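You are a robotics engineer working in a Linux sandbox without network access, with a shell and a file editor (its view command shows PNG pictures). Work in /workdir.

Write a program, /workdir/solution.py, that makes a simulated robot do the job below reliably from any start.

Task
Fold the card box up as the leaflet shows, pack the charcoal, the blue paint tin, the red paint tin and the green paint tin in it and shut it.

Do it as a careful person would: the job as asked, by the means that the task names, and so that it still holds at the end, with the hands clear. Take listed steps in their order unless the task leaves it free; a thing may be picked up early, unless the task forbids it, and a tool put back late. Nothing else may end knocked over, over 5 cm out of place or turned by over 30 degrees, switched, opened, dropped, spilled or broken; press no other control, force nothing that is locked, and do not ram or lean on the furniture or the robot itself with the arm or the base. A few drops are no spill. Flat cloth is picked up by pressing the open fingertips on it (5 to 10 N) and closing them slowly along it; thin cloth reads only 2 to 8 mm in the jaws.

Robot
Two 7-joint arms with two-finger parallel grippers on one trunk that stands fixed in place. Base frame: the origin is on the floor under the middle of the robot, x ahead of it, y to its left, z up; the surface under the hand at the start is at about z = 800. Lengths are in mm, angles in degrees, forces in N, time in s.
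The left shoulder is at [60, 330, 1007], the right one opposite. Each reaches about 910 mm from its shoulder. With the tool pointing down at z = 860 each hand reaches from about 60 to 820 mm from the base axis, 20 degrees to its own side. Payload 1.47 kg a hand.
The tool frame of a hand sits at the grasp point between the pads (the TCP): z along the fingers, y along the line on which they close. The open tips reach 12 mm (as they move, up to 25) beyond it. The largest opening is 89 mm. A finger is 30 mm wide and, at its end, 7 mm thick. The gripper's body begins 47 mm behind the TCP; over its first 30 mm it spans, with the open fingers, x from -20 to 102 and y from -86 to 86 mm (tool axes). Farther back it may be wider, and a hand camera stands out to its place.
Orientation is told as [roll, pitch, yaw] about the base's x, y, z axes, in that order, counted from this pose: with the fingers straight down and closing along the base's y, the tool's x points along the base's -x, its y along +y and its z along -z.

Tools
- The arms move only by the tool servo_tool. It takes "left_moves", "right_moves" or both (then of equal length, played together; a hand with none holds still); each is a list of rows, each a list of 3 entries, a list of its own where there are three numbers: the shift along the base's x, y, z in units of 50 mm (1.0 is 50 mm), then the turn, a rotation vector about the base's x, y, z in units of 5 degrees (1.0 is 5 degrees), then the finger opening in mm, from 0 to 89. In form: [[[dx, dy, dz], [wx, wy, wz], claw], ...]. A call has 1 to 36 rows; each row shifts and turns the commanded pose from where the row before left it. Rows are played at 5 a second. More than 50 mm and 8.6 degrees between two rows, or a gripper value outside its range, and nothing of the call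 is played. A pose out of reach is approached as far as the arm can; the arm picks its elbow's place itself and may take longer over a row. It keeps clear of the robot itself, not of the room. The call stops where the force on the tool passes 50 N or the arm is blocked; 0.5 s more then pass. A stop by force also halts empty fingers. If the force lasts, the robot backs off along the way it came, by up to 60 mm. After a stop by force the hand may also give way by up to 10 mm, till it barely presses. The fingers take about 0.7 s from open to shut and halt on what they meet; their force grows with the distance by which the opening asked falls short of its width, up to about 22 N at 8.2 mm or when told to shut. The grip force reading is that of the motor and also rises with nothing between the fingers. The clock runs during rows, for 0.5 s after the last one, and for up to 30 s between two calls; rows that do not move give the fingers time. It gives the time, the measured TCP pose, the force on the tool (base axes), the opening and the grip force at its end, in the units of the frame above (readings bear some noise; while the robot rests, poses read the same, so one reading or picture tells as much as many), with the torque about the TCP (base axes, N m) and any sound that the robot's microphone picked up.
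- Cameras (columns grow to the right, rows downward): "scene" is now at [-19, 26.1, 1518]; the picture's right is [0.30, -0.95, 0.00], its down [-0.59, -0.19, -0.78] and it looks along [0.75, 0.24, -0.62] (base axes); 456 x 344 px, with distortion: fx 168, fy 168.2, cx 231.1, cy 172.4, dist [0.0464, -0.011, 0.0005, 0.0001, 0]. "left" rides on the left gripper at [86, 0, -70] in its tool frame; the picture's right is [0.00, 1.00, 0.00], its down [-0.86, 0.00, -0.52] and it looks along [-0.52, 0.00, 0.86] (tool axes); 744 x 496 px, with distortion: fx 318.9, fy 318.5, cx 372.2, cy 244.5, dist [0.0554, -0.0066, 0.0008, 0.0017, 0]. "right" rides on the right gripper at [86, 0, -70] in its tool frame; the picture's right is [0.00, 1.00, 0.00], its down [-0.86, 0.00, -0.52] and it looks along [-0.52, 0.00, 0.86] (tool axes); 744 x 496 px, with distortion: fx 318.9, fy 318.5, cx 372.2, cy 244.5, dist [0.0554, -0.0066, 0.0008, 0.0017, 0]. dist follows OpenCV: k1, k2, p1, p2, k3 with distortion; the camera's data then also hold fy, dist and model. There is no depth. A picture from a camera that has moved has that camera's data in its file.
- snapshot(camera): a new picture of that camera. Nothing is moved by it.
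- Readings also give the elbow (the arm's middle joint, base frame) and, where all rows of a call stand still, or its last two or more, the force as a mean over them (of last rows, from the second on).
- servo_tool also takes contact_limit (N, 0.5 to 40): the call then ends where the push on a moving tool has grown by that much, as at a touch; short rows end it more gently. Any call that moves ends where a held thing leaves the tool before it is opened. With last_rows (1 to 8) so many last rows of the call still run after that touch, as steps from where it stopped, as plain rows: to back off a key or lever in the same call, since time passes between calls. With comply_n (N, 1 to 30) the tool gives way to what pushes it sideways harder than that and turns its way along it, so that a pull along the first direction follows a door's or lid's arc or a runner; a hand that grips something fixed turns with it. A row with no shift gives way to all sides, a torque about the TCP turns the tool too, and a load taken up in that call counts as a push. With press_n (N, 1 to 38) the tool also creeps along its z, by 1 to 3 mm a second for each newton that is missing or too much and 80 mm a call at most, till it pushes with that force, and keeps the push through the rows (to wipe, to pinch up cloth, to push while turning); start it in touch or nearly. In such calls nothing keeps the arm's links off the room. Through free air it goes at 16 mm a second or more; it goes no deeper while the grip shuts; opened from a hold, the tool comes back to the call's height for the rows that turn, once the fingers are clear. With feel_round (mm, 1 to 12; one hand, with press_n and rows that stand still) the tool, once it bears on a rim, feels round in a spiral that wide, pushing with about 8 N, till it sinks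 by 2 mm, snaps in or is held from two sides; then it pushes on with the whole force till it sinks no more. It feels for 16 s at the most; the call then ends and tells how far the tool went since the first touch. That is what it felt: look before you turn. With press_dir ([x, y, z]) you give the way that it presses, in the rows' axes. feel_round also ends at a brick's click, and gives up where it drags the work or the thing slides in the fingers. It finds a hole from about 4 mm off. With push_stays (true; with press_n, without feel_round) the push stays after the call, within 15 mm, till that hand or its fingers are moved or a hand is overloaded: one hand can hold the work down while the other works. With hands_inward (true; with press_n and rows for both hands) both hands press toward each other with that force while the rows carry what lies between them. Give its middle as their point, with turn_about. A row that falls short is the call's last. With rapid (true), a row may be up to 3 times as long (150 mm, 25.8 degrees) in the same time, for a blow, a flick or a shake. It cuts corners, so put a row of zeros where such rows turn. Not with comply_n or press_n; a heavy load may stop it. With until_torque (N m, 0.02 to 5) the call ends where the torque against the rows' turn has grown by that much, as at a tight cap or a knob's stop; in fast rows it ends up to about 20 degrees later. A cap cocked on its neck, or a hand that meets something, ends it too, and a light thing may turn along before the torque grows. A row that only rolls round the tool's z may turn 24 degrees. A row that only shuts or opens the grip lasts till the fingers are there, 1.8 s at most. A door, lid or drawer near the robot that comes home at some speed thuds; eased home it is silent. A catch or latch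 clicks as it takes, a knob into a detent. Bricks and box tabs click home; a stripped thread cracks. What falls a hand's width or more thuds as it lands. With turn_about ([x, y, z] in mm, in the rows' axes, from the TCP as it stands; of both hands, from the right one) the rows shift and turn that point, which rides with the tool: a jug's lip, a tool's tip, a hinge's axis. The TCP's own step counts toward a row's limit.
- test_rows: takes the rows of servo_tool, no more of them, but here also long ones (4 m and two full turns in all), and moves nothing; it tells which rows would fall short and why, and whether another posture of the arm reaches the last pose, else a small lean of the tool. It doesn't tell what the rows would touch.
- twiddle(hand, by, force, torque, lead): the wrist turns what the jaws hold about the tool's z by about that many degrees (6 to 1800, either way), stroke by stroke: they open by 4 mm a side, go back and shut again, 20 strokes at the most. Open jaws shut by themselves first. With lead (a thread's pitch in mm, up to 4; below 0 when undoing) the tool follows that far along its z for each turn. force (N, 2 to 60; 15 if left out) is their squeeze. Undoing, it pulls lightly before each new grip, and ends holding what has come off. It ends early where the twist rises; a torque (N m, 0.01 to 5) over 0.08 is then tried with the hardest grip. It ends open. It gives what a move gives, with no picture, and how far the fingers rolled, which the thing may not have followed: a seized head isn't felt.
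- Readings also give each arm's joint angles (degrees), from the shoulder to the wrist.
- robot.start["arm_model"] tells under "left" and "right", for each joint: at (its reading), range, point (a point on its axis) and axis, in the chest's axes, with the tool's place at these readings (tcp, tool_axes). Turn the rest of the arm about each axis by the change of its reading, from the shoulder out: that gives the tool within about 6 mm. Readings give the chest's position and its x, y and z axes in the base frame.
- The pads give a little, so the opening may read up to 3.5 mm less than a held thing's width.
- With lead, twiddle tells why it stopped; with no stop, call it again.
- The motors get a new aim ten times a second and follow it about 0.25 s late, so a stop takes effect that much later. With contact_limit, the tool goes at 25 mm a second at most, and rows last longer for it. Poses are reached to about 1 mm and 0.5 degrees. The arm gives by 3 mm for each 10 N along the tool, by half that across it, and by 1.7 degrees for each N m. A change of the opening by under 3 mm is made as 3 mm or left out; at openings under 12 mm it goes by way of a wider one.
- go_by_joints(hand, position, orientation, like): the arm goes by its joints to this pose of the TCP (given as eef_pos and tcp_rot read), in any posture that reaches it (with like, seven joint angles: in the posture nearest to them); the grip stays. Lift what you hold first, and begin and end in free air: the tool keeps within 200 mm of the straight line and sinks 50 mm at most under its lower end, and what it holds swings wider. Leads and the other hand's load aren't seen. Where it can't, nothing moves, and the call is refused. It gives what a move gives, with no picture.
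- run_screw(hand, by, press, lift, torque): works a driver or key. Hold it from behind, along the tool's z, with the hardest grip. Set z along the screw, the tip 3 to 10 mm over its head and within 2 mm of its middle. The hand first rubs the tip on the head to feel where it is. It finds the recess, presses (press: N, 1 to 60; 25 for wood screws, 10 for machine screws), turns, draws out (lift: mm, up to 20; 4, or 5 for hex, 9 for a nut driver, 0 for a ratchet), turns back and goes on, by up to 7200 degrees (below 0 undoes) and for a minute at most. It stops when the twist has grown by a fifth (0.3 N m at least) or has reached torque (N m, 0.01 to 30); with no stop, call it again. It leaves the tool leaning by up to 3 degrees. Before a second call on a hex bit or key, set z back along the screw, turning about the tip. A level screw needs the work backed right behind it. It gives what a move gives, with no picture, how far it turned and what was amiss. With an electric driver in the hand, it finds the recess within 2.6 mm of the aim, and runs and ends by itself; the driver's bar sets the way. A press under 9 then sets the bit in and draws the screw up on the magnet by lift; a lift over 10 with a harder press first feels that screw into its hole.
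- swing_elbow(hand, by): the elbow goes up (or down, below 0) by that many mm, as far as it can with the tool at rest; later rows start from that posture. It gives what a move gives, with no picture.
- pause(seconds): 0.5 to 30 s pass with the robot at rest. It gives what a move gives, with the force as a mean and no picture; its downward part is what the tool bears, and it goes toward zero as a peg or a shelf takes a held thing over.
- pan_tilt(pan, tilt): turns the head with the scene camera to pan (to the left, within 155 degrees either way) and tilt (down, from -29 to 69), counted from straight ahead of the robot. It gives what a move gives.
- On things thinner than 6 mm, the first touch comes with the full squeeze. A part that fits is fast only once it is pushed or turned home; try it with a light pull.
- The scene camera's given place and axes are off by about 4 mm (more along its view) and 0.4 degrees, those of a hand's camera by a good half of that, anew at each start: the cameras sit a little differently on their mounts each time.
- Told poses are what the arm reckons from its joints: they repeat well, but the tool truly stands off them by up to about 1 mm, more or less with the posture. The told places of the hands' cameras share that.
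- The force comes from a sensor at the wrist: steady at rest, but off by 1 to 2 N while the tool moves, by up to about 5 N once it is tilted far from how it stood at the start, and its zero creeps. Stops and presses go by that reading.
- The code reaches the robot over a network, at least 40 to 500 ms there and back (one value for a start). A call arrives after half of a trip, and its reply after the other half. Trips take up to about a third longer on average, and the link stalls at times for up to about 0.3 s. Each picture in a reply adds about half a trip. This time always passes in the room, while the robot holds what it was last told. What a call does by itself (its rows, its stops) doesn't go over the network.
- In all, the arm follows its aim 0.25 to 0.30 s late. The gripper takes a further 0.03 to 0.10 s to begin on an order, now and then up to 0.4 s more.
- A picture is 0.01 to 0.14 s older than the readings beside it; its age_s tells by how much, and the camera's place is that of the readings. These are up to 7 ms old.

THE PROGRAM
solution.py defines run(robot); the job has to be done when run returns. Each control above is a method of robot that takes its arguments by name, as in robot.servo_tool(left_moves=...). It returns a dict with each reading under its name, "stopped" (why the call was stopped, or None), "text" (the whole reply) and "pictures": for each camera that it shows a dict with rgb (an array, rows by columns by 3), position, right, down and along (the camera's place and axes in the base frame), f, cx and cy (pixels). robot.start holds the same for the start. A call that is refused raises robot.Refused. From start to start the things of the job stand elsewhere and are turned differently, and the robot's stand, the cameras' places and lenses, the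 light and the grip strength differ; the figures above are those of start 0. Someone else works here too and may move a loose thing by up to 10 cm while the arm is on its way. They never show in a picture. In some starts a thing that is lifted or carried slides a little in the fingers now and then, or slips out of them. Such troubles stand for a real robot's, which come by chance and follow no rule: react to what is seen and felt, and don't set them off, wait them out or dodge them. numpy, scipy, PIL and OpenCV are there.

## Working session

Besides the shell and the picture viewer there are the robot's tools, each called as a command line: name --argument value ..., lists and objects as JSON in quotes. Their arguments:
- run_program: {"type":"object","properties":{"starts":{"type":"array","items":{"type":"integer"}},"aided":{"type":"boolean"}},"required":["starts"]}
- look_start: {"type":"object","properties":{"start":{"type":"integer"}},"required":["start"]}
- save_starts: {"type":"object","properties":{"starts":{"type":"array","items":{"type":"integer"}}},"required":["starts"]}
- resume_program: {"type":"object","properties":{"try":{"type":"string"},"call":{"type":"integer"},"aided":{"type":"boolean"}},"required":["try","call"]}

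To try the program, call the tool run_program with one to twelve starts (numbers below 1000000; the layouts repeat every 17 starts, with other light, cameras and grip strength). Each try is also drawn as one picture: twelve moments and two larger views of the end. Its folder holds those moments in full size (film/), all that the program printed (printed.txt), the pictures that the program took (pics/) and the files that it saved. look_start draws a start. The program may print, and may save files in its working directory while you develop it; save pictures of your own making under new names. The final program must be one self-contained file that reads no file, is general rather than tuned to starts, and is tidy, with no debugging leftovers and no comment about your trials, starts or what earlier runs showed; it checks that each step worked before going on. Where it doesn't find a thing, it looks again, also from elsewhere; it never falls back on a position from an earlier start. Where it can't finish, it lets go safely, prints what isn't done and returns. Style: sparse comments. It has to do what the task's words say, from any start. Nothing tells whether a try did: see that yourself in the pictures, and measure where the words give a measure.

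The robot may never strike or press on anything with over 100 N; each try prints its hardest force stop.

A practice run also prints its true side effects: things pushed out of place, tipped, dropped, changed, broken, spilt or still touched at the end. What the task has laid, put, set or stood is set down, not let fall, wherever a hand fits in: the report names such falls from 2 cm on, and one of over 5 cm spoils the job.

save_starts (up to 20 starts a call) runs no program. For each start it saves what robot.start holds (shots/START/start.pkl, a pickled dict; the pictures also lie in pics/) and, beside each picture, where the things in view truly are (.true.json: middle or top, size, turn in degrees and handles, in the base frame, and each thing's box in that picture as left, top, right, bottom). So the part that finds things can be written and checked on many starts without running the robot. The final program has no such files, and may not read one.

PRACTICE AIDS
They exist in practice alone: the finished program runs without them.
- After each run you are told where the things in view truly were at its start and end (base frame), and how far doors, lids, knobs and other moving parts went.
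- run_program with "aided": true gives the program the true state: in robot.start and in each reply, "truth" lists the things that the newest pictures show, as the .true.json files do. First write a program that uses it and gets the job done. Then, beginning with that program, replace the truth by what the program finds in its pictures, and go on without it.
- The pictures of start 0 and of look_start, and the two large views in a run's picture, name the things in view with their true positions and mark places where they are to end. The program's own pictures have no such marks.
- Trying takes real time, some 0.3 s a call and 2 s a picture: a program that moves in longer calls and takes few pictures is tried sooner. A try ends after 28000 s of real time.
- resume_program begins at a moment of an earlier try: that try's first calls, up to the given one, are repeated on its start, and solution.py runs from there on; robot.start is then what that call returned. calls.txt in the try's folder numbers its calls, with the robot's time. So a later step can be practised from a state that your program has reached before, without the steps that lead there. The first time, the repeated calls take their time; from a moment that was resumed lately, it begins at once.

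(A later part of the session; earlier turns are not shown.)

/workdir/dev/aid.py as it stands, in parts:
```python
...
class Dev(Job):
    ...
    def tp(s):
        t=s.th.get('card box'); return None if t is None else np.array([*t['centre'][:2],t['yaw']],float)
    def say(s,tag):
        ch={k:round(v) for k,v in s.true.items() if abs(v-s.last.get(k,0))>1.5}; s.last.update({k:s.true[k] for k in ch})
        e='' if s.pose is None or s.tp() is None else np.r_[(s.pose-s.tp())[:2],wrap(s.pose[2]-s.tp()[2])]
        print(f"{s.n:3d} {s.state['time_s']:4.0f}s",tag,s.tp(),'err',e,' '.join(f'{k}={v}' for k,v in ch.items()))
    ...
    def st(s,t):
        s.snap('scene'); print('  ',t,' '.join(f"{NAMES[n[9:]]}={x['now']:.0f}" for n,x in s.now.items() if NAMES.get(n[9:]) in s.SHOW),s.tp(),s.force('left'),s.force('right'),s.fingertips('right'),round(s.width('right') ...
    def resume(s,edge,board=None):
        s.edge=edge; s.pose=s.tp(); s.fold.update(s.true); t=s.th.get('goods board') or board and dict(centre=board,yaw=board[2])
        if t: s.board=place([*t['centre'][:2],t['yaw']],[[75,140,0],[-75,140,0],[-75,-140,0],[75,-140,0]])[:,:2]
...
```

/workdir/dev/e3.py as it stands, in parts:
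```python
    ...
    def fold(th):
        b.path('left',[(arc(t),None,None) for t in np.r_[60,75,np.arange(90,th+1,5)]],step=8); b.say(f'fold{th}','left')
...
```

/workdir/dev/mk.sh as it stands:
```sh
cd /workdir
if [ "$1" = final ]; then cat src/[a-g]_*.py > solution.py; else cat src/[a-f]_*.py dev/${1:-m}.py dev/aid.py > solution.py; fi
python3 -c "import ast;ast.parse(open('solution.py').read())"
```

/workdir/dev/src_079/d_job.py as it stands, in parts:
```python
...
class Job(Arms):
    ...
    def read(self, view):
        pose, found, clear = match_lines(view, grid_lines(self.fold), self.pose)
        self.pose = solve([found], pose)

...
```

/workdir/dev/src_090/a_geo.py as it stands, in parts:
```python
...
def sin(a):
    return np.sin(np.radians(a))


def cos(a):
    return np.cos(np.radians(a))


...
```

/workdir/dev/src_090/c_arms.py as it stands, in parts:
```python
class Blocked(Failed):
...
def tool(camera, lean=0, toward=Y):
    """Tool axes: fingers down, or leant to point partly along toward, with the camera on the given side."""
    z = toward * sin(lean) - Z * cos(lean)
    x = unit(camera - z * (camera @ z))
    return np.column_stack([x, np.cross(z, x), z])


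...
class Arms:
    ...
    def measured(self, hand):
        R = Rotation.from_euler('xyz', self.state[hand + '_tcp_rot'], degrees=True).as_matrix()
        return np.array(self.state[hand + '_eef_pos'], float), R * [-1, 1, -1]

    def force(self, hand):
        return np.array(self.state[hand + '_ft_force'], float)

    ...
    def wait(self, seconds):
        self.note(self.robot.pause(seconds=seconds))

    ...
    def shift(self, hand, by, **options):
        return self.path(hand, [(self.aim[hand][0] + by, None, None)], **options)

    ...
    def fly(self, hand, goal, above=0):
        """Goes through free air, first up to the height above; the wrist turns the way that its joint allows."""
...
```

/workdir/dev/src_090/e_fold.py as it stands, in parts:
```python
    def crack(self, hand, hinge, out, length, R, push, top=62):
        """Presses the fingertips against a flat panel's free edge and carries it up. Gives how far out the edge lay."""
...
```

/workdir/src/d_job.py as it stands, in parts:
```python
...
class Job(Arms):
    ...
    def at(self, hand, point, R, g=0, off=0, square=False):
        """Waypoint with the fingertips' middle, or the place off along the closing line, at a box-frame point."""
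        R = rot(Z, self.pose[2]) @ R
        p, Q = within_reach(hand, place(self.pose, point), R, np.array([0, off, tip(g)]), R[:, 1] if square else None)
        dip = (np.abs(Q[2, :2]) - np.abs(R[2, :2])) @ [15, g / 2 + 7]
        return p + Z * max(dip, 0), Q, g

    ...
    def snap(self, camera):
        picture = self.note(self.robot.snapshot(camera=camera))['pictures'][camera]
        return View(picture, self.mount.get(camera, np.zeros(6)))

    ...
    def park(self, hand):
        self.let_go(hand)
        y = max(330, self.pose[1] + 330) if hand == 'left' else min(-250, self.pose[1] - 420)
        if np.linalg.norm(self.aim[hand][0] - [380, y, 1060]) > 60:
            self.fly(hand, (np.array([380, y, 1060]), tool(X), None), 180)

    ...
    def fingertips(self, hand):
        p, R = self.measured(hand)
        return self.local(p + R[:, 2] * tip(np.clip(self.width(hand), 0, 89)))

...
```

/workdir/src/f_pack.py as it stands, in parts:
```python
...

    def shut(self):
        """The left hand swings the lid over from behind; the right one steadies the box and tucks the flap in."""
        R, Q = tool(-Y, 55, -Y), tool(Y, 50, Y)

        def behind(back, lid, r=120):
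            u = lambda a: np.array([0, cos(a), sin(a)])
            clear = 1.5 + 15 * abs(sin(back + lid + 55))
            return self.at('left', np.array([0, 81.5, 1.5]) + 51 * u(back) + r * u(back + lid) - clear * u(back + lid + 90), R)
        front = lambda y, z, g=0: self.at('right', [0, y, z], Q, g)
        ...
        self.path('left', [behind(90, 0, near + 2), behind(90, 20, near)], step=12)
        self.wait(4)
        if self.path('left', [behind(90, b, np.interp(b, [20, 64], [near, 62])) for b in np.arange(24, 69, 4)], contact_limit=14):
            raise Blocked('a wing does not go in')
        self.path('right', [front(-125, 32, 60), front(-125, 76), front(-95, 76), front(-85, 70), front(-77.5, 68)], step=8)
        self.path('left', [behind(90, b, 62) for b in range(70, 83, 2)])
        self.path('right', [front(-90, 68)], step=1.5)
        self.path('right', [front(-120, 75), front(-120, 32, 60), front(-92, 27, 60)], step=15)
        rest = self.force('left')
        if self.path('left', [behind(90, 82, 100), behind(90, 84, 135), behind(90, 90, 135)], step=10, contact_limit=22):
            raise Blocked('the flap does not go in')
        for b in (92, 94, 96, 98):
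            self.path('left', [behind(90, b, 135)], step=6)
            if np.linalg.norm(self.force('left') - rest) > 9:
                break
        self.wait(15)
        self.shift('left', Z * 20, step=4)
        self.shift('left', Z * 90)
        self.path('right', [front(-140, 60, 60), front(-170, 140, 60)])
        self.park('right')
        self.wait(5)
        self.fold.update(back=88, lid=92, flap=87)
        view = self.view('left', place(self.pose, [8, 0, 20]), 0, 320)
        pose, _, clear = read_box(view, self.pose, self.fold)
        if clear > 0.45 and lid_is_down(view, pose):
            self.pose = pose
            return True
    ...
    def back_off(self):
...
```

resume_program --try "091_start109" --call 434 --aided true

```text
start 109: the program ran to its end; ended at 1366 s after 92 calls; force stops 0; side effects: paint parcel flap is still touched; picture: runs/095_start109/film.png
truly, at the start (base frame, mm): card box middle [478.0, 206.0, 801.0], turned -5.0 degrees; charcoal middle [446.0, -234.0, 819.0], turned 3.0 degrees; card box inside top [478.0, 208.0, 803.0], turned -5.0 degrees; blue paint tin middle [411.0, -34.0, 819.0], turned -10.0 degrees; red paint tin middle [481.0, -96.0, 819.0], turned 5.0 degrees; green paint tin middle [411.0, -158.0, 819.0], turned 20.0 degrees; card box front wall middle [468.0, 99.0, 801.0], turned to -0.0 degrees (shut 90.0, open 0.0); card box left side middle [361.0, 217.0, 801.0], turned to 0.0 degrees (shut 90.0, open 0.0); card box wall top middle [465.0, 71.0, 801.0], turned to -0.0 degrees (shut 90.0, open 0.0); card box left front ear middle [351.0, 110.0, 801.0], turned to -0.0 degrees (shut 90.0, open 0.0); card box inner wall middle [463.0, 42.0, 801.0], turned to -0.0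 degrees (shut 90.0, open 0.0); goods board middle [446.0, -134.0, 804.0], turned 0.0 degrees; card box back wall middle [487.0, 313.0, 801.0], turned to -0.0 degrees (shut 90.0, open 0.0); card box right side middle [594.0, 196.0, 801.0], turned to 0.0 degrees (shut 90.0, open 0.0); card box right front ear middle [584.0, 89.0, 801.0], turned to -0.0 degrees (shut 90.0, open 0.0); card box left back ear middle [371.0, 323.0, 801.0], turned to 0.0 degrees (shut 90.0, open 0.0)
truly, at the end (base frame, mm): card box middle [427.0, 120.0, 801.0], turned 1.0 degrees; charcoal middle [427.0, 165.0, 813.0], turned 1.0 degrees; card box inside top [427.0, 122.0, 803.0], turned 1.0 degrees; blue paint tin middle [482.0, 99.0, 813.0], turned -49.0 degrees; red paint tin middle [428.0, 98.0, 813.0], turned -24.0 degrees; green paint tin middle [373.0, 97.0, 813.0], turned -5.0 degrees; card box lid flap middle [426.0, 165.0, 988.0], turned to 74.5 degrees (shut 90.0, open 0.0); card box lid middle [425.0, 208.0, 916.0], turned to 52.9 degrees (shut 90.0, open 0.0); card box left lid wing middle [339.0, 187.0, 913.0], turned to 89.9 degrees (shut 90.0, open 0.0); card box wall top middle [429.0, 42.0, 853.0], turned to 85.7 degrees (shut 90.0, open 0.0); card box back wall middle [425.0, 217.0, 822.0], turned to 54.5 degrees (shut 90.0, open 0.0); card box right back ear middle [488.0, 201.0, 827.0], turned to 87.4 degrees (shut 90.0, open 0.0); card box left back ear middle [362.0, 198.0, 827.0], turned to 87.6 degrees (shut 90.0, open 0.0); card box right side middle [518.0, 122.0, 827.0], turned to 90.0 degrees (shut 90.0, open 0.0); card box left side middle [336.0, 118.0, 827.0], turned to 90.2 degrees (shut 90.0, open 0.0); card box front wall middle [429.0, 38.0, 827.0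], turned to 89.5 degrees (shut 90.0, open 0.0)
truly, parts that move: card box front wall turns from 90 (shut) to 0 (open) degrees: -0 at the start, -0 to 90.5 on the way, 89.5 at the end; card box left side turns from 90 (shut) to 0 (open) degrees: 0 at the start, 0 to 90.2 on the way, 90.2 at the end; card box wall top turns from 90 (shut) to 0 (open) degrees: -0 at the start, -0 to 86.1 on the way, 85.7 at the end; card box left front ear turns from 90 (shut) to 0 (open) degrees: -0 at the start, -0 to -0 on the way, -0 at the end; card box inner wall turns from 90 (shut) to 0 (open) degrees: -0 at the start, -0 to 93.5 on the way, 93.5 at the end; card box back wall turns from 90 (shut) to 0 (open) degrees: -0 at the start, -0 to 90.5 on the way, 54.5 at the end; card box right side turns from 90 (shut) to 0 (open) degrees: 0 at the start, 0 to 90 on the way, 90 at the end; card box right front ear turns from 90 (shut) to 0 (open) degrees: -0 at the start, -0 to 90 on the way, 89.6 at the end
```

```bash
cd /workdir; cat runs/095_start109/trace.txt | cut -c1-260; ls runs/095_start109/pics | grep right.png | tail -5
```

```text
  1 1114s x [426. 110.   1.] err [0. 0. 0.] flap=72 top=86 wing-=90 ear++=87 side+=90 inner=93 ear-+=87 front=90 side-=90
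(2.6, -0.2, 0)
   l 7 False L[ 1.5 24.5 77.3] flap=105 lid=77 back=90 wing+=95 [426. 110.   1.] [-3.6  7.2 12.1] [ 0.6 -4.   0.4] [ -1.1 -79.   65.6] 0.0
   r 1 False L[ 0.6 21.7 73.1] lid=83 flap=96 back=90 wing+=95 [426. 110.   1.] [0.2 0.6 2.1] [0.5 0.8 0.5] [ -0.8 -89.6  67.3] 0.0
   r 3 False L[ 0.7 21.9 73.1] flap=95 lid=83 back=90 wing+=95 [426. 111.   1.] [-0.2  1.1  1.7] [ 0.9 -1.6  1.3] [ -0.5 -92.3  26.4] 59.9

(0, 2.5, 0)
   l 7 False L[ 1.5 23.9 81.8] flap=95 lid=74 back=90 wing+=94 wing-=90 [426. 117.   1.] [-7.4  6.8 19.7] [ 0.1 -3.   0.8] [  0.9 -77.2  68.6] 0.0
   r 1 False L[ 1.8 23.6 81.8] lid=74 flap=95 back=90 wing+=94 wing-=90 [426. 117.   1.] [-6.6  5.9 19.4] [0.3 0.9 0.6] [  0.3 -88.3  68.3] 0.0
   r 3 False L[ 2.  23.5 81.8] lid=74 flap=95 back=90 wing+=94 wing-=90 [427. 117.   1.] [-6.4  5.4 19.2] [ 1.  -1.5  0.9] [  0.9 -90.6  26.8] 59.9

(0, -2.5, 0)
   l 7 False L[ 1.2 24.5 80.8] flap=97 lid=74 back=90 wing+=94 wing-=90 [426. 117.   1.] [-7.3  6.4 20.3] [ 0.6 -2.6  1. ] [  1.2 -78.2  69. ] 0.0
   r 1 False L[ 1.4 24.3 80.8] flap=96 lid=74 back=90 wing+=94 wing-=90 [426. 117.   1.] [-6.9  6.  20.2] [0.6 1.  1. ] [  0.3 -88.8  69. ] 0.0
   r 3 False L[ 1.6 24.2 80.8] lid=74 flap=96 back=90 wing+=94 wing-=90 [427. 117.   1.] [-6.3  5.9 19.9] [ 0.1 -1.6  1.1] [  0.2 -92.   27. ] 59.9

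(0, 0, 0)
   l 7 False L[ 1.2 24.6 81. ] flap=95 lid=75 back=89 wing+=94 wing-=90 [427. 119.   1.] [-7.5  5.9 21. ] [ 0.5 -2.8  0.9] [  0.2 -78.4  68.2] 0.0
   r 1 False L[ 1.5 23.6 80.9] flap=96 lid=74 back=90 wing+=94 wing-=90 [427. 119.   1.] [-6.1  3.8 20.5] [0.4 1.  0.4] [ -0.  -89.7  68.2] 0.0
   r 3 False L[ 1.8 23.5 80.9] lid=74 flap=96 back=90 wing+=94 wing-=90 [427. 119.   1.] [-5.9  3.3 20.2] [ 0.5 -1.9  0.2] [  0.2 -92.7  27. ] 60.5

492_right.png
510_right.png
533_right.png
556_right.png
579_right.png
```

```bash
cd /workdir; python3 - <<'E'
import cv2,numpy as np
ims=[cv2.imread(f'runs/095_start109/pics/{n}.png')[0:330] for n in ('510_right','533_right')]
cv2.imwrite('dev/s.png',cv2.resize(np.vstack(ims),None,fx=1.5,fy=1.5,interpolation=cv2.INTER_CUBIC))
E
```

```text
(no output)
```

View /workdir/dev/s.png

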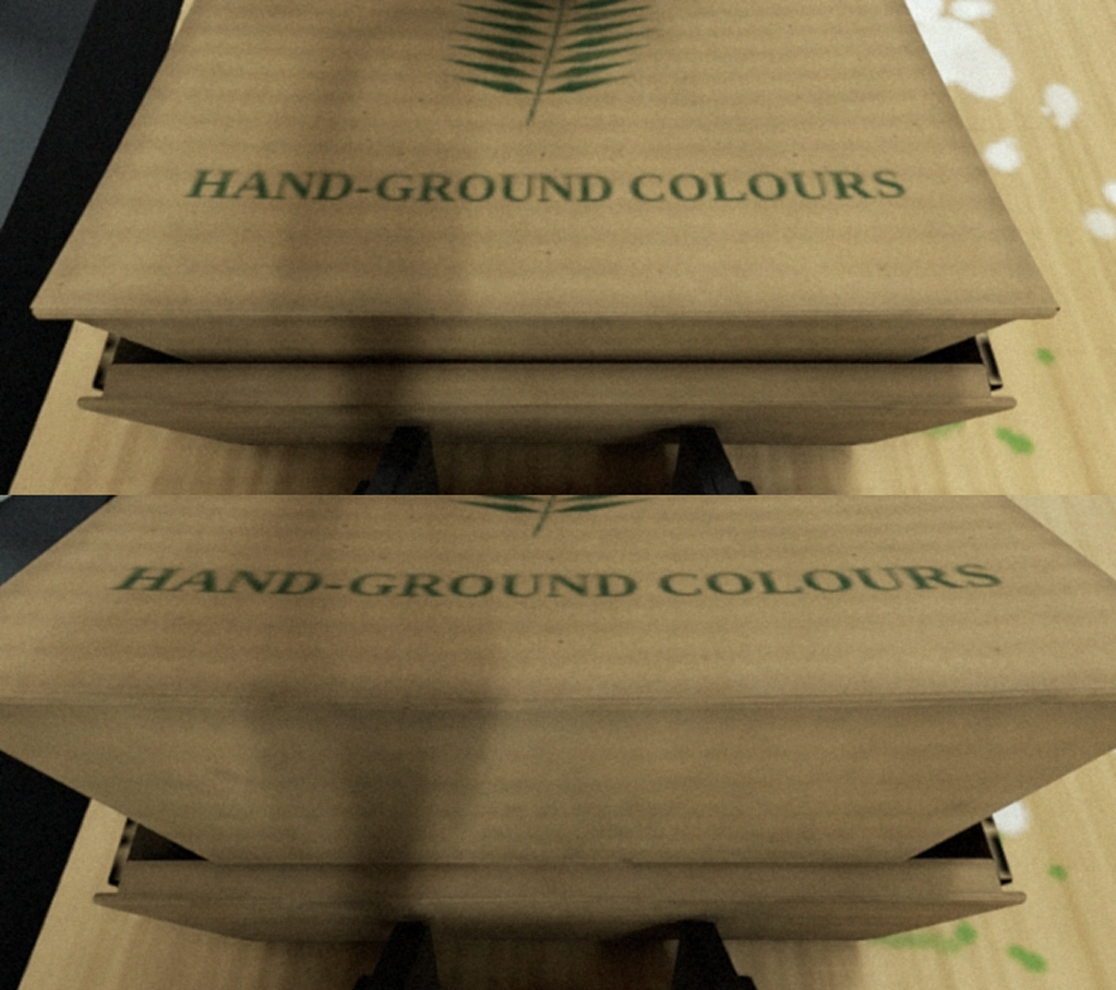

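```bash
cd /workdir
python3 - <<'E'
s=open('src/f_pack.py').read()
a=s.index("    def shut(self):"); b=s.index("        rest = self.force('left')\n        if self.path('left', [behind(90, 82, 100)")
new='''    def behind_lid(self, back, lid, r):
        """Waypoint of the left fingertips on the lid's outer face, r from its hinge."""
        u = lambda a: np.array([0, cos(a), sin(a)])
        clear = 1.5 + 15 * abs(sin(back + lid + 55))
        spot = np.array([0, 81.5, 1.5]) + 51 * u(back) + r * u(back + lid) - clear * u(back + lid + 90)
        return self.at('left', spot, tool(-Y, 55, -Y))

    def tuck_flap(self):
        """The right fingertips guide the flap's edge past the wall top; the lid gives way freely once it is in."""
        corner = lambda y, z: self.at('right', [0, y - 13.6, z - 6.3], tool(Y, 25, Y))
        rest = self.force('left')
        for y in (-66.5, -62, -57):
            self.path('right', [corner(-125, 70), corner(-120, 86)], step=15)
            self.path('right', [corner(-94, 86), corner(-80, 77), corner(-72, 70), corner(y, 66)], step=6)
            self.path('left', [self.behind_lid(90, b, 62) for b in range(70, 83, 2)])
            self.path('right', [corner(-80, 67)], step=2)
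            if np.linalg.norm(self.force('left') - rest) < 9:
                return self.path('right', [corner(-120, 75)], step=15)
            self.path('left', [self.behind_lid(90, b, 62) for b in (78, 74, 71, 68)])
        raise Blocked('the flap does not go in')

    def shut(self):
        """The left hand swings the lid over from behind while the right one keeps the box from sliding."""
        R, behind = tool(-Y, 55, -Y), self.behind_lid
        front = lambda y, z: self.at('right', [0, y, z], tool(Y, 50, Y), 60)
        self.park('left')
        self.fly('right', front(-140, 90), 150)
        self.path('right', [front(-110, 32), front(-92, 27)], step=12)
        self.fly('left', self.at('left', [0, 380, 170], R), 230)
        self.path('left', [self.at('left', [0, y, z], R) for y, z in ((350, 50), (320, 24), (262, 24))], step=20)
        self.path('left', [behind(a, 0, np.interp(a, [20, 60], [140, 125])) for a in np.arange(20, 86, 5)], step=18)
        near = 18 if self.fold['lid'] > 45 else 48
        self.fold['lid'] = 60
        self.path('left', [behind(90, 0, near + 2), behind(90, 20, near)], step=12)
        self.wait(4)
        if self.path('left', [behind(90, b, np.interp(b, [20, 64], [near, 62])) for b in np.arange(24, 69, 4)], contact_limit=14):
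            raise Blocked('a wing does not go in')
        self.path('right', [front(-130, 34)], step=15)
        self.tuck_flap()
        self.path('right', [front(-120, 32), front(-92, 27)], step=15)
'''
s=s[:a]+new+s[b:]
s=s.replace("[front(-140, 60, 60), front(-170, 140, 60)]","[front(-140, 60), front(-170, 140)]")
open('src/f_pack.py','w').write(s)
E
cat > dev/t1.py <<'E'
TRACE=[]
class Stop(Exception): pass
def main(s):
    s.snap('scene'); s.resume(270,(446,-134,0)); s.SHOW=('back','lid','flap'); s.say('x')
    old=s.path; ot=s.tuck_flap; s.on=False
    def path(hand,way,*a,**k):
        r=old(hand,way,*a,**k)
        if s.on and len(way)!=2: s.st(f"{hand[0]} {len(way)} L{s.fingertips('left')}")
        return r
    def tuck():
        s.on=True; s.st('begin'); ot(); s.on=False
        if stop: raise Stop
    s.path=path; s.tuck_flap=tuck
    for off,stop in (((0,-3,0),1),((0,3,0),1),((0,-8,0),1),((0,0,0),0)):
        s.snap('scene'); s.pose=s.tp()+off; print(off); s.fold['lid']=0
        try: print(s.shut()); s.st('end'); break
        except (Stop,Blocked) as e: print(e)
        s.on=False; s.back_off(); s.park('right'); s.wait(5); s.st('released')
        if s.true['lid']>70: break
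E
sh dev/mk.sh t1
```

```text
(no output)
```

resume_program --try "091_start109" --call 434 --aided true

```text
start 109: the program ran to its end; ended at 1175 s after 26 calls; force stops 0; side effects: none; picture: runs/096_start109/film.png
truly, at the start (base frame, mm): card box middle [478.0, 206.0, 801.0], turned -5.0 degrees; charcoal middle [446.0, -234.0, 819.0], turned 3.0 degrees; card box inside top [478.0, 208.0, 803.0], turned -5.0 degrees; blue paint tin middle [411.0, -34.0, 819.0], turned -10.0 degrees; red paint tin middle [481.0, -96.0, 819.0], turned 5.0 degrees; green paint tin middle [411.0, -158.0, 819.0], turned 20.0 degrees; card box front wall middle [468.0, 99.0, 801.0], turned to -0.0 degrees (shut 90.0, open 0.0); card box left side middle [361.0, 217.0, 801.0], turned to 0.0 degrees (shut 90.0, open 0.0); card box wall top middle [465.0, 71.0, 801.0], turned to -0.0 degrees (shut 90.0, open 0.0); card box left front ear middle [351.0, 110.0, 801.0], turned to -0.0 degrees (shut 90.0, open 0.0); card box inner wall middle [463.0, 42.0, 801.0], turned to -0.0 degrees (shut 90.0, open 0.0); goods board middle [446.0, -134.0, 804.0], turned 0.0 degrees; card box back wall middle [487.0, 313.0, 801.0], turned to -0.0 degrees (shut 90.0, open 0.0); card box right side middle [594.0, 196.0, 801.0], turned to 0.0 degrees (shut 90.0, open 0.0); card box right front ear middle [584.0, 89.0, 801.0], turned to -0.0 degrees (shut 90.0, open 0.0); card box left back ear middle [371.0, 323.0, 801.0], turned to 0.0 degrees (shut 90.0, open 0.0)
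truly, at the end (base frame, mm): card box middle [427.0, 109.0, 801.0], turned 1.0 degrees; charcoal middle [427.0, 154.0, 813.0], turned 0.0 degrees; card box inside top [427.0, 110.0, 803.0], turned 1.0 degrees; red paint tin middle [428.0, 86.0, 813.0], turned -24.0 degrees; green paint tin middle [373.0, 87.0, 813.0], turned -5.0 degrees; card box lid middle [427.0, 118.0, 867.0], turned to 82.4 degrees (shut 90.0, open 0.0); card box lid flap middle [428.0, 40.0, 861.0], turned to 92.3 degrees (shut 90.0, open 0.0); card box left lid wing middle [340.0, 110.0, 848.0], turned to 89.9 degrees (shut 90.0, open 0.0); card box back wall middle [426.0, 192.0, 827.0], turned to 86.6 degrees (shut 90.0, open 0.0); card box wall top middle [428.0, 30.0, 853.0], turned to 85.9 degrees (shut 90.0, open 0.0); card box left back ear middle [363.0, 186.0, 827.0], turned to 89.4 degrees (shut 90.0, open 0.0); card box right back ear middle [489.0, 188.0, 827.0], turned to 89.4 degrees (shut 90.0, open 0.0); card box left side middle [336.0, 107.0, 827.0], turned to 90.2 degrees (shut 90.0, open 0.0); card box front wall middle [428.0, 27.0, 827.0], turned to 89.4 degrees (shut 90.0, open 0.0); tube tray middle [360.0, -500.0, 815.0], turned 90.0 degrees; goods board middle [446.0, -134.0, 804.0], turned 0.0 degrees
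truly, parts that move: card box front wall turns from 90 (shut) to 0 (open) degrees: -0 at the start, -0 to 90.5 on the way, 89.4 at the end; card box left side turns from 90 (shut) to 0 (open) degrees: 0 at the start, 0 to 90.2 on the way, 90.2 at the end; card box wall top turns from 90 (shut) to 0 (open) degrees: -0 at the start, -0 to 86.1 on the way, 85.9 at the end; card box left front ear turns from 90 (shut) to 0 (open) degrees: -0 at the start, -0 to -0 on the way, -0 at the end; card box inner wall turns from 90 (shut) to 0 (open) degrees: -0 at the start, -0 to 93.2 on the way, 93.2 at the end; card box back wall turns from 90 (shut) to 0 (open) degrees: -0 at the start, -0 to 90.5 on the way, 86.6 at the end; card box right side turns from 90 (shut) to 0 (open) degrees: 0 at the start, 0 to 90 on the way, 90 at the end; card box right front ear turns from 90 (shut) to 0 (open) degrees: -0 at the start, -0 to 90 on the way, 89.6 at the end
```

```bash
cd /workdir; cat runs/096_start109/trace.txt | cut -c1-200
```

```text
  1 1114s x [426. 110.   1.] err [0. 0. 0.] flap=72 top=86 wing-=90 ear++=87 side+=90 inner=93 ear-+=87 front=90 side-=90
(0, -3, 0)
   begin lid=69 back=90 flap=72 [427. 108.   1.] [-0.5  0.5  2.7] [0.5 0.9 0.7] [   0.2 -129.2   33.2] 59.9
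   r 4 L[ 0.5 27.7 84.1] flap=99 lid=76 back=86 [427. 109.   1.] [-0.6  0.5  0.7] [ 0.5 -0.2  0.9] [  0.6 -79.8  59.3] 0.0
   l 7 L[ 0.8 22.9 76.1] flap=101 lid=82 back=88 [427. 109.   1.] [-2.4  2.9  7.2] [ 0.5 -1.9  0.4] [  0.5 -80.8  58.1] 0.0
   r 1 L[ 0.8 22.4 73.9] lid=84 flap=94 back=89 [427. 109.   1.] [1.  0.7 2.7] [0.8 0.8 0.3] [  0.1 -92.4  59.7] 0.0
   r 1 L[-0.  22.  73.5] lid=84 back=89 flap=93 [427. 109.   1.] [-0.4  1.   2.3] [0.7 0.9 0.4] [   0.3 -133.1   67.8] 0.0

   released lid=82 flap=92 back=87 [427. 109.   1.] [-0.7  0.4  0.1] [ 1.1  0.9 -0.3] [ -52.4 -419.1  237.1] 0.0
```

```bash
cd /workdir; cat > dev/t1.py <<'E'
TRACE=[]
def main(s):
    s.snap('scene'); s.resume(270,(446,-134,0)); s.SHOW=('back','lid','flap'); s.say('x')
    old=s.path; ot=s.tuck_flap; s.on=False; oa=s.at
    def path(hand,way,*a,**k):
        r=old(hand,way,*a,**k)
        if s.on and len(way)!=2: s.st(f"{hand[0]} {len(way)} L{s.fingertips('left')}")
        return r
    def tuck():
        s.at=lambda h,p,*a,**k: oa(h,np.array(p,float)-Y*9*(h=='right'),*a,**k)
        s.on=True; s.st('begin'); ot(); s.on=False; s.at=oa
    s.path=path; s.tuck_flap=tuck
    s.pose=s.tp()+[0,2,0]; s.fold['lid']=0
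    print(s.shut()); s.st('end')
E
sh dev/mk.sh t1
```

```text
(no output)
```

resume_program --try "091_start109" --call 434 --aided true

```text
start 109: the program ran to its end; ended at 1221 s after 43 calls; force stops 0; side effects: none; picture: runs/097_start109/film.png
truly, at the start (base frame, mm): card box middle [478.0, 206.0, 801.0], turned -5.0 degrees; charcoal middle [446.0, -234.0, 819.0], turned 3.0 degrees; card box inside top [478.0, 208.0, 803.0], turned -5.0 degrees; blue paint tin middle [411.0, -34.0, 819.0], turned -10.0 degrees; red paint tin middle [481.0, -96.0, 819.0], turned 5.0 degrees; green paint tin middle [411.0, -158.0, 819.0], turned 20.0 degrees; card box front wall middle [468.0, 99.0, 801.0], turned to -0.0 degrees (shut 90.0, open 0.0); card box left side middle [361.0, 217.0, 801.0], turned to 0.0 degrees (shut 90.0, open 0.0); card box wall top middle [465.0, 71.0, 801.0], turned to -0.0 degrees (shut 90.0, open 0.0); card box left front ear middle [351.0, 110.0, 801.0], turned to -0.0 degrees (shut 90.0, open 0.0); card box inner wall middle [463.0, 42.0, 801.0], turned to -0.0 degrees (shut 90.0, open 0.0); goods board middle [446.0, -134.0, 804.0], turned 0.0 degrees; card box back wall middle [487.0, 313.0, 801.0], turned to -0.0 degrees (shut 90.0, open 0.0); card box right side middle [594.0, 196.0, 801.0], turned to 0.0 degrees (shut 90.0, open 0.0); card box right front ear middle [584.0, 89.0, 801.0], turned to -0.0 degrees (shut 90.0, open 0.0); card box left back ear middle [371.0, 323.0, 801.0], turned to 0.0 degrees (shut 90.0, open 0.0)
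truly, at the end (base frame, mm): card box middle [428.0, 114.0, 801.0], turned 1.0 degrees; card box inside top [428.0, 115.0, 803.0], turned 1.0 degrees; card box lid middle [428.0, 121.0, 849.0], turned to 94.8 degrees (shut 90.0, open 0.0); card box wall top middle [430.0, 35.0, 853.0], turned to 86.0 degrees (shut 90.0, open 0.0); card box right lid wing middle [514.0, 120.0, 829.0], turned to 94.8 degrees (shut 90.0, open 0.0); card box inner wall middle [430.0, 39.0, 828.0], turned to 93.2 degrees (shut 90.0, open 0.0); card box lid flap middle [430.0, 44.0, 825.0], turned to 85.0 degrees (shut 90.0, open 0.0); card box front wall middle [430.0, 32.0, 827.0], turned to 89.5 degrees (shut 90.0, open 0.0); card box right side middle [520.0, 115.0, 827.0], turned to 90.0 degrees (shut 90.0, open 0.0); card box back wall middle [427.0, 196.0, 827.0], turned to 87.7 degrees (shut 90.0, open 0.0); card box left lid wing middle [341.0, 117.0, 829.0], turned to 89.9 degrees (shut 90.0, open 0.0); card box right front ear middle [492.0, 36.0, 827.0], turned to 89.6 degrees (shut 90.0, open 0.0); card box right back ear middle [490.0, 193.0, 827.0], turned to 89.5 degrees (shut 90.0, open 0.0); card box left side middle [337.0, 112.0, 827.0], turned to 90.2 degrees (shut 90.0, open 0.0); goods board middle [446.0, -134.0, 804.0], turned 0.0 degrees; tube tray middle [360.0, -500.0, 815.0], turned 90.0 degrees
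truly, parts that move: card box front wall turns from 90 (shut) to 0 (open) degrees: -0 at the start, -0 to 90.4 on the way, 89.5 at the end; card box left side turns from 90 (shut) to 0 (open) degrees: 0 at the start, 0 to 90.2 on the way, 90.2 at the end; card box wall top turns from 90 (shut) to 0 (open) degrees: -0 at the start, -0 to 86.1 on the way, 86 at the end; card box left front ear turns from 90 (shut) to 0 (open) degrees: -0 at the start, -0 to -0 on the way, -0 at the end; card box inner wall turns from 90 (shut) to 0 (open) degrees: -0 at the start, -0 to 93.3 on the way, 93.2 at the end; card box back wall turns from 90 (shut) to 0 (open) degrees: -0 at the start, -0 to 90.5 on the way, 87.7 at the end; card box right side turns from 90 (shut) to 0 (open) degrees: 0 at the start, 0 to 90 on the way, 90 at the end; card box right front ear turns from 90 (shut) to 0 (open) degrees: -0 at the start, -0 to 89.9 on the way, 89.6 at the end
```

```bash
cd /workdir; cat runs/097_start109/trace.txt | cut -c1-200
```

```text
  1 1114s x [426. 110.   1.] err [0. 0. 0.] flap=72 top=86 wing-=90 ear++=87 side+=90 inner=93 ear-+=87 front=90 side-=90
   begin lid=68 back=90 flap=72 [426. 112.   1.] [0.  1.1 2.1] [0.3 0.8 0.5] [   0.1 -130.3   33.1] 59.9
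   r 4 L[-0.  28.5 84.4] flap=89 lid=68 back=90 [426. 112.   1.] [-1.   1.3  3. ] [ 1.2 -0.3  0. ] [  1.2 -89.8  59.1] 0.0
   l 7 L[ 1.7 25.1 80.3] flap=94 lid=73 back=90 [427. 111.   1.] [-4.1  6.8 16.2] [0.7 0.6 0.2] [  0.8 -89.5  59.4] 0.0
   r 1 L[ 1.8 24.9 80.3] flap=94 lid=73 back=90 [427. 110.   1.] [-3.7  6.4 16. ] [0.1 0.7 0.3] [   0.6 -102.8   59.3] 0.0
   l 4 L[-0.4 28.1 83.7] flap=74 lid=73 back=90 [427. 110.   1.] [-0.3  0.5  0.6] [0.5 0.6 0.9] [   0.8 -103.3   59.8] 0.0
   r 4 L[ 0.1 28.7 84.5] flap=97 lid=70 back=89 [427. 110.   1.] [-0.7  1.7  2.9] [0.9 0.  0. ] [  0.7 -85.1  58.9] 0.0
   l 7 L[ 0.7 24.3 75.9] flap=102 lid=78 back=90 [428. 110.   1.] [-1.5  4.3  7. ] [ 0.7 -1.9  0.4] [  0.3 -85.5  58.4] 0.0
   r 1 L[ 0.2 22.4 73. ] lid=82 flap=96 back=90 [428. 110.   1.] [-0.7  1.   1.6] [0.9 1.  0.4] [  -0.  -102.7   59.6] 0.0
   r 1 L[ 0.3 22.4 73. ] lid=82 back=90 flap=96 [428. 110.   1.] [-0.5  1.2  1.3] [0.8 1.4 0.3] [   0.3 -142.5   68.3] 0.0
True
   end lid=95 flap=85 back=88 [428. 114.   1.] [-0.4  0.3 -0.1] [ 1.1  0.9 -0.2] [ -55.5 -421.4  239.4] 59.9
```

```bash
cd /workdir; grep -B3 -A3 -H "fold_side.*FALSE" runs/0[5-9]*/trace.txt | cut -c1-150 | head -60; for r in 107 114 102 109; do echo $r; sed -n '1,150p' runs/091_start$r/calls.txt | awk '{c=substr($4,1,2); if(c=="se")n++; else {printf "%d%s(%d) ",n,(c=="sn"?"S":c=="pa"?"P":"G"),$1; n=0}}'; echo; done
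```

```text
runs/083_start33/trace.txt- 37   90s calibrate right [596. 290.   1.] err [ 0.3 -0.3 -0.1] 
runs/083_start33/trace.txt- 55  134s crack left -> -2.8 [602. 292.   1.] err [-2.7  1.   0.2] 
runs/083_start33/trace.txt-      asked side- 0 true 0.1
runs/083_start33/trace.txt: 65  160s fold_side side- FALSE [602. 292.   1.] err [ 0.8  0.7 -0.2] 
runs/083_start33/trace.txt- 75  181s slide  [586. 282.   0.] err [0.3 1.1 0.5] 
runs/083_start33/trace.txt- 93  225s crack left -> -2.0 [591. 285.   0.] err [-2.7  0.1  0.5] side-=27
runs/083_start33/trace.txt-      asked side- 94.0 true 92.8
107
0G(1) 0G(2) 1S(4) 1S(6) 1S(8) 1S(10) 1S(12) 2S(15) 8S(24) 2S(27) 1S(29) 1S(31) 7S(39) 8P(48) 7P(56) 2S(59) 8P(68) 7P(76) 2S(79) 9S(89) 7S(97) 8P(106) 7P(114) 2S(117) 4P(122) 2S(125) 4P(130) 2S(133) 8S(142) 4P(147) 2S(150) 
114
0G(1) 0G(2) 1S(4) 1S(6) 1S(8) 1S(10) 1S(12) 2S(15) 14S(30) 2S(33) 1S(35) 1S(37) 7S(45) 8P(54) 7P(62) 2S(65) 8P(74) 7P(82) 2S(85) 9S(95) 7S(103) 8P(112) 7P(120) 2S(123) 4P(128) 2S(131) 4P(136) 2S(139) 9S(149) 
102
0G(1) 0G(2) 1S(4) 1S(6) 1S(8) 1S(10) 1S(12) 2S(15) 1S(17) 15S(33) 2S(36) 1S(38) 1S(40) 8S(49) 8P(58) 7P(66) 2S(69) 8P(78) 7P(86) 2S(89) 8P(98) 7P(106) 2S(109) 9S(119) 7S(127) 8P(136) 7P(144) 2S(147) 
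109
0G(1) 0G(2) 1S(4) 1S(6) 1S(8) 1S(10) 1S(12) 2S(15) 15S(31) 2S(34) 1S(36) 1S(38) 7S(46) 8P(55) 7P(63) 2S(66) 9S(76) 7S(84) 8P(93) 7P(101) 2S(104) 9S(114) 7S(122) 8P(131) 7P(139) 2S(142) 5P(148) 
```

```bash
cd /workdir; cat > dev/t1.py <<'E'
TRACE=['crack']
def main(s):
    s.snap('scene'); s.resume(320,(610,0,59)); s.SHOW=('side-',); s.say('x'); s.holding['right']=(0,-40)
    old=s.path
    def path(hand,way,*a,**k):
        if len(way)>12:
            for i in range(5):
                old(hand,way[i:i+1]); s.st(f"arc {i} L{s.fingertips('left')} {s.aim['left'][0]-s.measured('left')[0]}")
            way=way[5:]
        r=old(hand,way,*a,**k)
        if s.fingertips('left')[2]<12 or len(way)>8: s.st(f"{hand[0]} {len(way)} L{s.fingertips('left')} {s.aim['left'][0]-s.measured('left')[0]}")
        return r
    s.path=path
    s.crack('left',np.array([-91.5,-14,0]),-X,51,tool(Y),14)
E
sh dev/mk.sh t1
```

```text
(no output)
```

resume_program --try "091_start102" --call 49 --aided true

```text
start 102: the program ran to its end; ended at 139 s after 37 calls; force stops 0; side effects: paint parcel is still touched; picture: runs/098_start102/film.png
truly, at the start (base frame, mm): card box middle [488.0, 347.0, 801.0], turned -11.0 degrees; charcoal middle [700.0, -52.0, 819.0], turned 57.0 degrees; card box inside top [488.0, 348.0, 803.0], turned -11.0 degrees; blue paint tin middle [518.0, 38.0, 819.0], turned 44.0 degrees; red paint tin middle [610.0, 58.0, 819.0], turned 59.0 degrees; green paint tin middle [618.0, -36.0, 819.0], turned 74.0 degrees; tube tray middle [410.0, -500.0, 815.0], turned 90.0 degrees; paint tube middle [506.0, -543.0, 812.0], turned 84.0 degrees; card box left front ear middle [352.0, 264.0, 801.0], turned to -0.0 degrees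 (shut 90.0, open 0.0); card box left side middle [373.0, 369.0, 801.0], turned to 0.0 degrees (shut 90.0, open 0.0); card box front wall middle [467.0, 241.0, 801.0], turned to -0.0 degrees (shut 90.0, open 0.0); paint tube middle [554.0, -543.0, 812.0], turned 95.0 degrees; card box wall top middle [462.0, 213.0, 801.0], turned to -0.0 degrees (shut 90.0, open 0.0); card box inner wall middle [456.0, 185.0, 801.0], turned to -0.0 degrees (shut 90.0, open 0.0); paint tube middle [602.0, -543.0, 812.0], turned 84.0 degrees; card box left back ear middle [394.0, 474.0, 801.0], turned to 0.0 degrees (shut 90.0, open 0.0)
truly, at the end (base frame, mm): card box middle [492.0, 362.0, 801.0], turned 1.0 degrees; card box inside top [492.0, 364.0, 803.0], turned 1.0 degrees; blue paint tin middle [518.0, 38.0, 819.0], turned 44.0 degrees; red paint tin middle [610.0, 58.0, 819.0], turned 59.0 degrees; card box front wall middle [493.0, 255.0, 802.0], turned to 0.0 degrees (shut 90.0, open 0.0); card box left side middle [378.0, 361.0, 813.0], turned to 27.1 degrees (shut 90.0, open 0.0); card box wall top middle [494.0, 226.0, 802.0], turned to -0.0 degrees (shut 90.0, open 0.0); card box inner wall middle [494.0, 197.0, 802.0], turned to 0.0 degrees (shut 90.0, open 0.0); card box left front ear middle [379.0, 253.0, 813.0], turned to 0.0 degrees (shut 90.0, open 0.0); card box right front ear middle [610.0, 256.0, 802.0], turned to 0.0 degrees (shut 90.0, open 0.0); card box right side middle [609.0, 363.0, 802.0], turned to 0.0 degrees (shut 90.0, open 0.0); card box left back ear middle [377.0, 467.0, 813.0], turned to 0.0 degrees (shut 90.0, open 0.0); card box back wall middle [491.0, 469.0, 801.0], turned to 0.0 degrees (shut 90.0, open 0.0); card box right back ear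 middle [608.0, 470.0, 802.0], turned to 0.0 degrees (shut 90.0, open 0.0); card box left lid wing middle [383.0, 573.0, 802.0], turned to 0.0 degrees (shut 90.0, open 0.0); card box lid middle [490.0, 571.0, 801.0], turned to -0.0 degrees (shut 90.0, open 0.0)
truly, parts that move: card box left front ear turns from 90 (shut) to 0 (open) degrees: -0 at the start, -0 to -0 on the way, 0 at the end; card box left side turns from 90 (shut) to 0 (open) degrees: 0 at the start, 0 to 53.6 on the way, 27.1 at the end; card box front wall turns from 90 (shut) to 0 (open) degrees: -0 at the start, -0 to -0 on the way, 0 at the end; card box wall top turns from 90 (shut) to 0 (open) degrees: -0 at the start, -0 to -0 on the way, -0 at the end; card box inner wall turns from 90 (shut) to 0 (open) degrees: -0 at the start, -0 to -0 on the way, 0 at the end; card box left back ear turns from 90 (shut) to 0 (open) degrees: 0 at the start, 0 to 0 on the way, 0 at the end; card box back wall turns from 90 (shut) to 0 (open) degrees: -0 at the start, -0 to -0 on the way, 0 at the end; card box right side turns from 90 (shut) to 0 (open) degrees: 0 at the start, 0 to 0 on the way, 0 at the end
```

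```bash
cd /workdir; cat runs/098_start102/trace.txt | cut -c1-200
```

```text
  1  104s x [490. 361.   1.] err [0. 0. 0.] 
   arc 0 L[ -3.7  15.5 225.1] [-0.7  1.4 -0.8] side-=0 [490. 362.   1.] [0.2 0.2 0. ] [-1.5 -3.7 32. ] [ -0.3 -39.4   5.3] 0.0
   arc 1 L[-17.2  13.1 214.7] [-0.   1.3  0. ] side-=0 [490. 362.   1.] [0.1 0.1 0.4] [-1.7 -4.  32.1] [ -0.3 -39.4   5.3] 0.0
   arc 2 L[-29.   10.8 205.8] [-0.8  1.  -0.6] side-=0 [490. 362.   1.] [0.3 0.2 0. ] [-1.3 -3.5 31.6] [ -0.3 -39.3   5.3] 0.0
   arc 3 L[-41.9   7.9 194.9] [-0.6  1.4  0.8] side-=0 [490. 362.   1.] [0.3 0.4 0.3] [-1.5 -3.5 32. ] [ -0.3 -39.3   5.3] 0.0
   arc 4 L[-54.7   5.4 186.6] [-0.5  1.1 -0.4] side-=0 [490. 362.   1.] [0.1 0.3 0.1] [-1.4 -3.3 31.7] [ -0.2 -39.3   5.3] 0.0
   l 2 L[-155.6  -15.4    6.2] [-0.8  1.4 -0.2] side-=0 [490. 362.   1.] [0.1 0.3 0.4] [-1.4 -3.3 31.8] [ -0.2 -39.2   5.3] 0.0
   l 1 L[-155.1  -15.1    1.1] [0. 0. 0.] side-=0 [490. 362.   1.] [ 0.1  0.4 -0.1] [-1.2 -3.1 31.7] [ -0.2 -39.2   5.3] 0.0
   l 2 L[-148.8  -15.8    1. ] [ 2.6  0.8 -1.1] side-=-0 [490. 362.   1.] [-5.9 -1.2  7.3] [-0.7 -2.6 31.2] [ -0.1 -39.2   5.3] 0.0
   l 1 L[-147.5  -15.7    1. ] [ 6.   0.7 -1.1] side-=-0 [490. 362.   1.] [-15.7  -1.   12.8] [-0.2 -2.2 30.9] [ -0.  -39.2   5.3] 0.0
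   l 1 L[-147.4  -15.7    1. ] [ 7.2  0.8 -1.1] side-=-0 [490. 362.   1.] [-16.6  -1.2  13.4] [-0.3 -2.  30.8] [ -0.  -39.2   5.3] 0.0
   arc 0 L[-146.9  -15.1    0.9] [6.1 1.3 2.1] side-=-0 [491. 362.   1.] [-11.   -3.    4.8] [ 0.1 -1.8 30.9] [  0.6 -39.3   5.2] 0.0
   arc 1 L[-146.7  -15.3    1.8] [6.  1.4 4.3] side-=1 [491. 362.   1.] [-9.5 -0.8 -0.2] [ 0.1 -2.  30.8] [  0.7 -39.3   5.2] 0.0
   arc 2 L[-146.7  -15.     4.8] [6.5 1.2 4.3] side-=4 [491. 362.   1.] [-9.8 -0.9 -0.5] [ 0.3 -1.9 30.9] [  0.8 -39.2   5.2] 0.0
   arc 3 L[-146.1  -14.8    8. ] [6.6 1.  4.1] side-=8 [491. 362.   1.] [-9.3 -1.  -0.7] [ 0.2 -1.7 30.9] [  0.8 -39.2   5.2] 0.0
   arc 4 L[-145.4  -14.8   11.1] [6.5 1.  4. ] side-=11 [492. 362.   1.] [-9.2 -0.9 -1. ] [ 0.4 -1.7 30.7] [  0.9 -39.2   5.2] 0.0
   l 10 L[-125.3  -14.6   41.2] [ 4.2  0.8 -0.7] side-=53 [492. 362.   1.] [-10.8   1.5   8.4] [ 1.  -0.9 30.2] [  1.3 -39.3   5.2] 0.0
 37  138s crack left -> -2.1 [492. 362.   1.] err [-2. -1.  0.] side-=27
```

```bash
cd /workdir; cat > dev/t1.py <<'E'
TRACE=['crack']
def main(s):
    s.snap('scene'); s.resume(320,(610,0,59)); s.SHOW=('side-',); s.say('x'); s.holding['right']=(0,-40)
    s.st(f"L{s.fingertips('left')} {s.state['left_tcp_rot']} {s.state['left_torque']}"); s.snap('left')
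    for dx,dz in ((-0.5,3.2),(0.3,3.1),(0.5,3),(.7,3)):
        s.shift('left',np.array([dx,0,dz])); s.st(f"L{s.fingertips('left')} {s.state['left_torque']}")
E
sh dev/mk.sh t1
```

```text
(no output)
```

resume_program --try "091_start102" --call 56 --aided true

```text
start 102: the program ran to its end; ended at 123 s after 11 calls; force stops 0; side effects: paint parcel is still touched; paint parcel left side is still touched; picture: runs/099_start102/film.png
truly, at the start (base frame, mm): card box middle [488.0, 347.0, 801.0], turned -11.0 degrees; charcoal middle [700.0, -52.0, 819.0], turned 57.0 degrees; card box inside top [488.0, 348.0, 803.0], turned -11.0 degrees; blue paint tin middle [518.0, 38.0, 819.0], turned 44.0 degrees; red paint tin middle [610.0, 58.0, 819.0], turned 59.0 degrees; green paint tin middle [618.0, -36.0, 819.0], turned 74.0 degrees; tube tray middle [410.0, -500.0, 815.0], turned 90.0 degrees; paint tube middle [506.0, -543.0, 812.0], turned 84.0 degrees; card box left front ear middle [352.0, 264.0, 801.0], turned to -0.0 degrees (shut 90.0, open 0.0); card box left side middle [373.0, 369.0, 801.0], turned to 0.0 degrees (shut 90.0, open 0.0); card box front wall middle [467.0, 241.0, 801.0], turned to -0.0 degrees (shut 90.0, open 0.0); paint tube middle [554.0, -543.0, 812.0], turned 95.0 degrees; card box wall top middle [462.0, 213.0, 801.0], turned to -0.0 degrees (shut 90.0, open 0.0); card box inner wall middle [456.0, 185.0, 801.0], turned to -0.0 degrees (shut 90.0, open 0.0); paint tube middle [602.0, -543.0, 812.0], turned 84.0 degrees; card box left back ear middle [394.0, 474.0, 801.0], turned to 0.0 degrees (shut 90.0, open 0.0)
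truly, at the end (base frame, mm): card box middle [492.0, 362.0, 801.0], turned 1.0 degrees; card box inside top [491.0, 363.0, 803.0], turned 1.0 degrees; blue paint tin middle [518.0, 38.0, 819.0], turned 44.0 degrees; card box left side middle [375.0, 360.0, 805.0], turned to 7.9 degrees (shut 90.0, open 0.0); card box front wall middle [493.0, 254.0, 802.0], turned to 0.0 degrees (shut 90.0, open 0.0); card box wall top middle [494.0, 225.0, 802.0], turned to -0.0 degrees (shut 90.0, open 0.0); card box left front ear middle [376.0, 252.0, 805.0], turned to 0.0 degrees (shut 90.0, open 0.0); card box inner wall middle [494.0, 197.0, 802.0], turned to 0.0 degrees (shut 90.0, open 0.0); card box left back ear middle [373.0, 466.0, 805.0], turned to 0.0 degrees (shut 90.0, open 0.0); card box right front ear middle [610.0, 256.0, 802.0], turned to 0.0 degrees (shut 90.0, open 0.0); card box right side middle [609.0, 364.0, 802.0], turned to 0.0 degrees (shut 90.0, open 0.0); card box back wall middle [490.0, 469.0, 802.0], turned to 0.0 degrees (shut 90.0, open 0.0); card box right back ear middle [607.0, 470.0, 802.0], turned to 0.0 degrees (shut 90.0, open 0.0); card box left lid wing middle [381.0, 572.0, 802.0], turned to 0.0 degrees (shut 90.0, open 0.0); card box lid middle [488.0, 571.0, 802.0], turned to -0.0 degrees (shut 90.0, open 0.0); card box right lid wing middle [595.0, 576.0, 802.0], turned to 0.0 degrees (shut 90.0, open 0.0)
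truly, parts that move: card box left front ear turns from 90 (shut) to 0 (open) degrees: -0 at the start, -0 to -0 on the way, 0 at the end; card box left side turns from 90 (shut) to 0 (open) degrees: 0 at the start, 0 to 7.9 on the way, 7.9 at the end; card box front wall turns from 90 (shut) to 0 (open) degrees: -0 at the start, -0 to -0 on the way, 0 at the end; card box wall top turns from 90 (shut) to 0 (open) degrees: -0 at the start, -0 to -0 on the way, -0 at the end; card box inner wall turns from 90 (shut) to 0 (open) degrees: -0 at the start, -0 to -0 on the way, 0 at the end; card box left back ear turns from 90 (shut) to 0 (open) degrees: 0 at the start, 0 to 0 on the way, 0 at the end; card box right front ear turns from 90 (shut) to 0 (open) degrees: 0 at the start, 0 to 0 on the way, 0 at the end; card box right side turns from 90 (shut) to 0 (open) degrees: 0 at the start, 0 to 0 on the way, 0 at the end
```

```bash
cd /workdir; cat runs/099_start102/trace.txt | cut -c1-200; sed -n 49,66p runs/091_start102/calls.txt | tr '\n' ' '
```

```text
  1  118s x [490. 362.   1.] err [0. 0. 0.] 
   L[-147.5  -13.8    0.9] [-0.9, 0.1, -89.0] [-0.08, 0.32, -0.02] side-=-0 [490. 362.   1.] [-16.9   2.2  13. ] [-0.5 -2.6 31.1] [ -0.4 -40.2   5.1] 0.0
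   L[-147.6  -13.8    0.9] [-0.09, 0.29, -0.02] side-=-0 [490. 362.   1.] [-14.    2.3   6. ] [-0.5 -2.6 31.2] [ -0.2 -40.1   5.1] 0.0
   L[-147.5  -14.1    1.8] [-0.07, 0.23, 0.01] side-=1 [490. 362.   1.] [-10.8   2.4   0. ] [-0.6 -2.7 31.3] [ -0.1 -40.1   5.1] 0.0
   L[-147.3  -14.1    5. ] [-0.04, 0.26, 0.01] side-=5 [491. 362.   1.] [-9.9  2.1 -0.5] [-0.5 -2.7 31.3] [  0.1 -40.1   5.1] 0.0
   L[-146.   -13.7    8. ] [-0.07, 0.26, 0.01] side-=8 [492. 362.   1.] [-10.    1.9  -0.9] [ 0.2 -2.2 31.1] [  0.8 -40.7   5.3] 0.0
49 103.7 s snapshot 50 108.1 s servo_tool 51 109.2 s servo_tool 52 112.4 s servo_tool 53 114.2 s servo_tool 54 115.8 s servo_tool 55 117.1 s servo_tool 56 118.2 s servo_tool 57 121.8 s servo_tool 58 125.5 s pause 59 127.0 s servo_tool 60 128.9 s servo_tool 61 133.8 s servo_tool 62 134.7 s servo_tool 63 135.5 s servo_tool 64 136.4 s servo_tool 65 137.3 s servo_tool 66 145.0 s pause 
```

```bash
cd /workdir; cat > dev/t1.py <<'E'
TRACE=['crack']
def main(s):
    s.snap('scene'); s.resume(320,(610,0,59)); s.SHOW=('side-',); s.say('x'); s.holding['right']=(0,-40)
    s.st(f"L{s.fingertips('left')} {s.state['left_tcp_rot']} {s.state['left_torque']}"); s.snap('left'); print(s.robot.start['text'])
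E
sh dev/mk.sh t1
```

```text
(no output)
```

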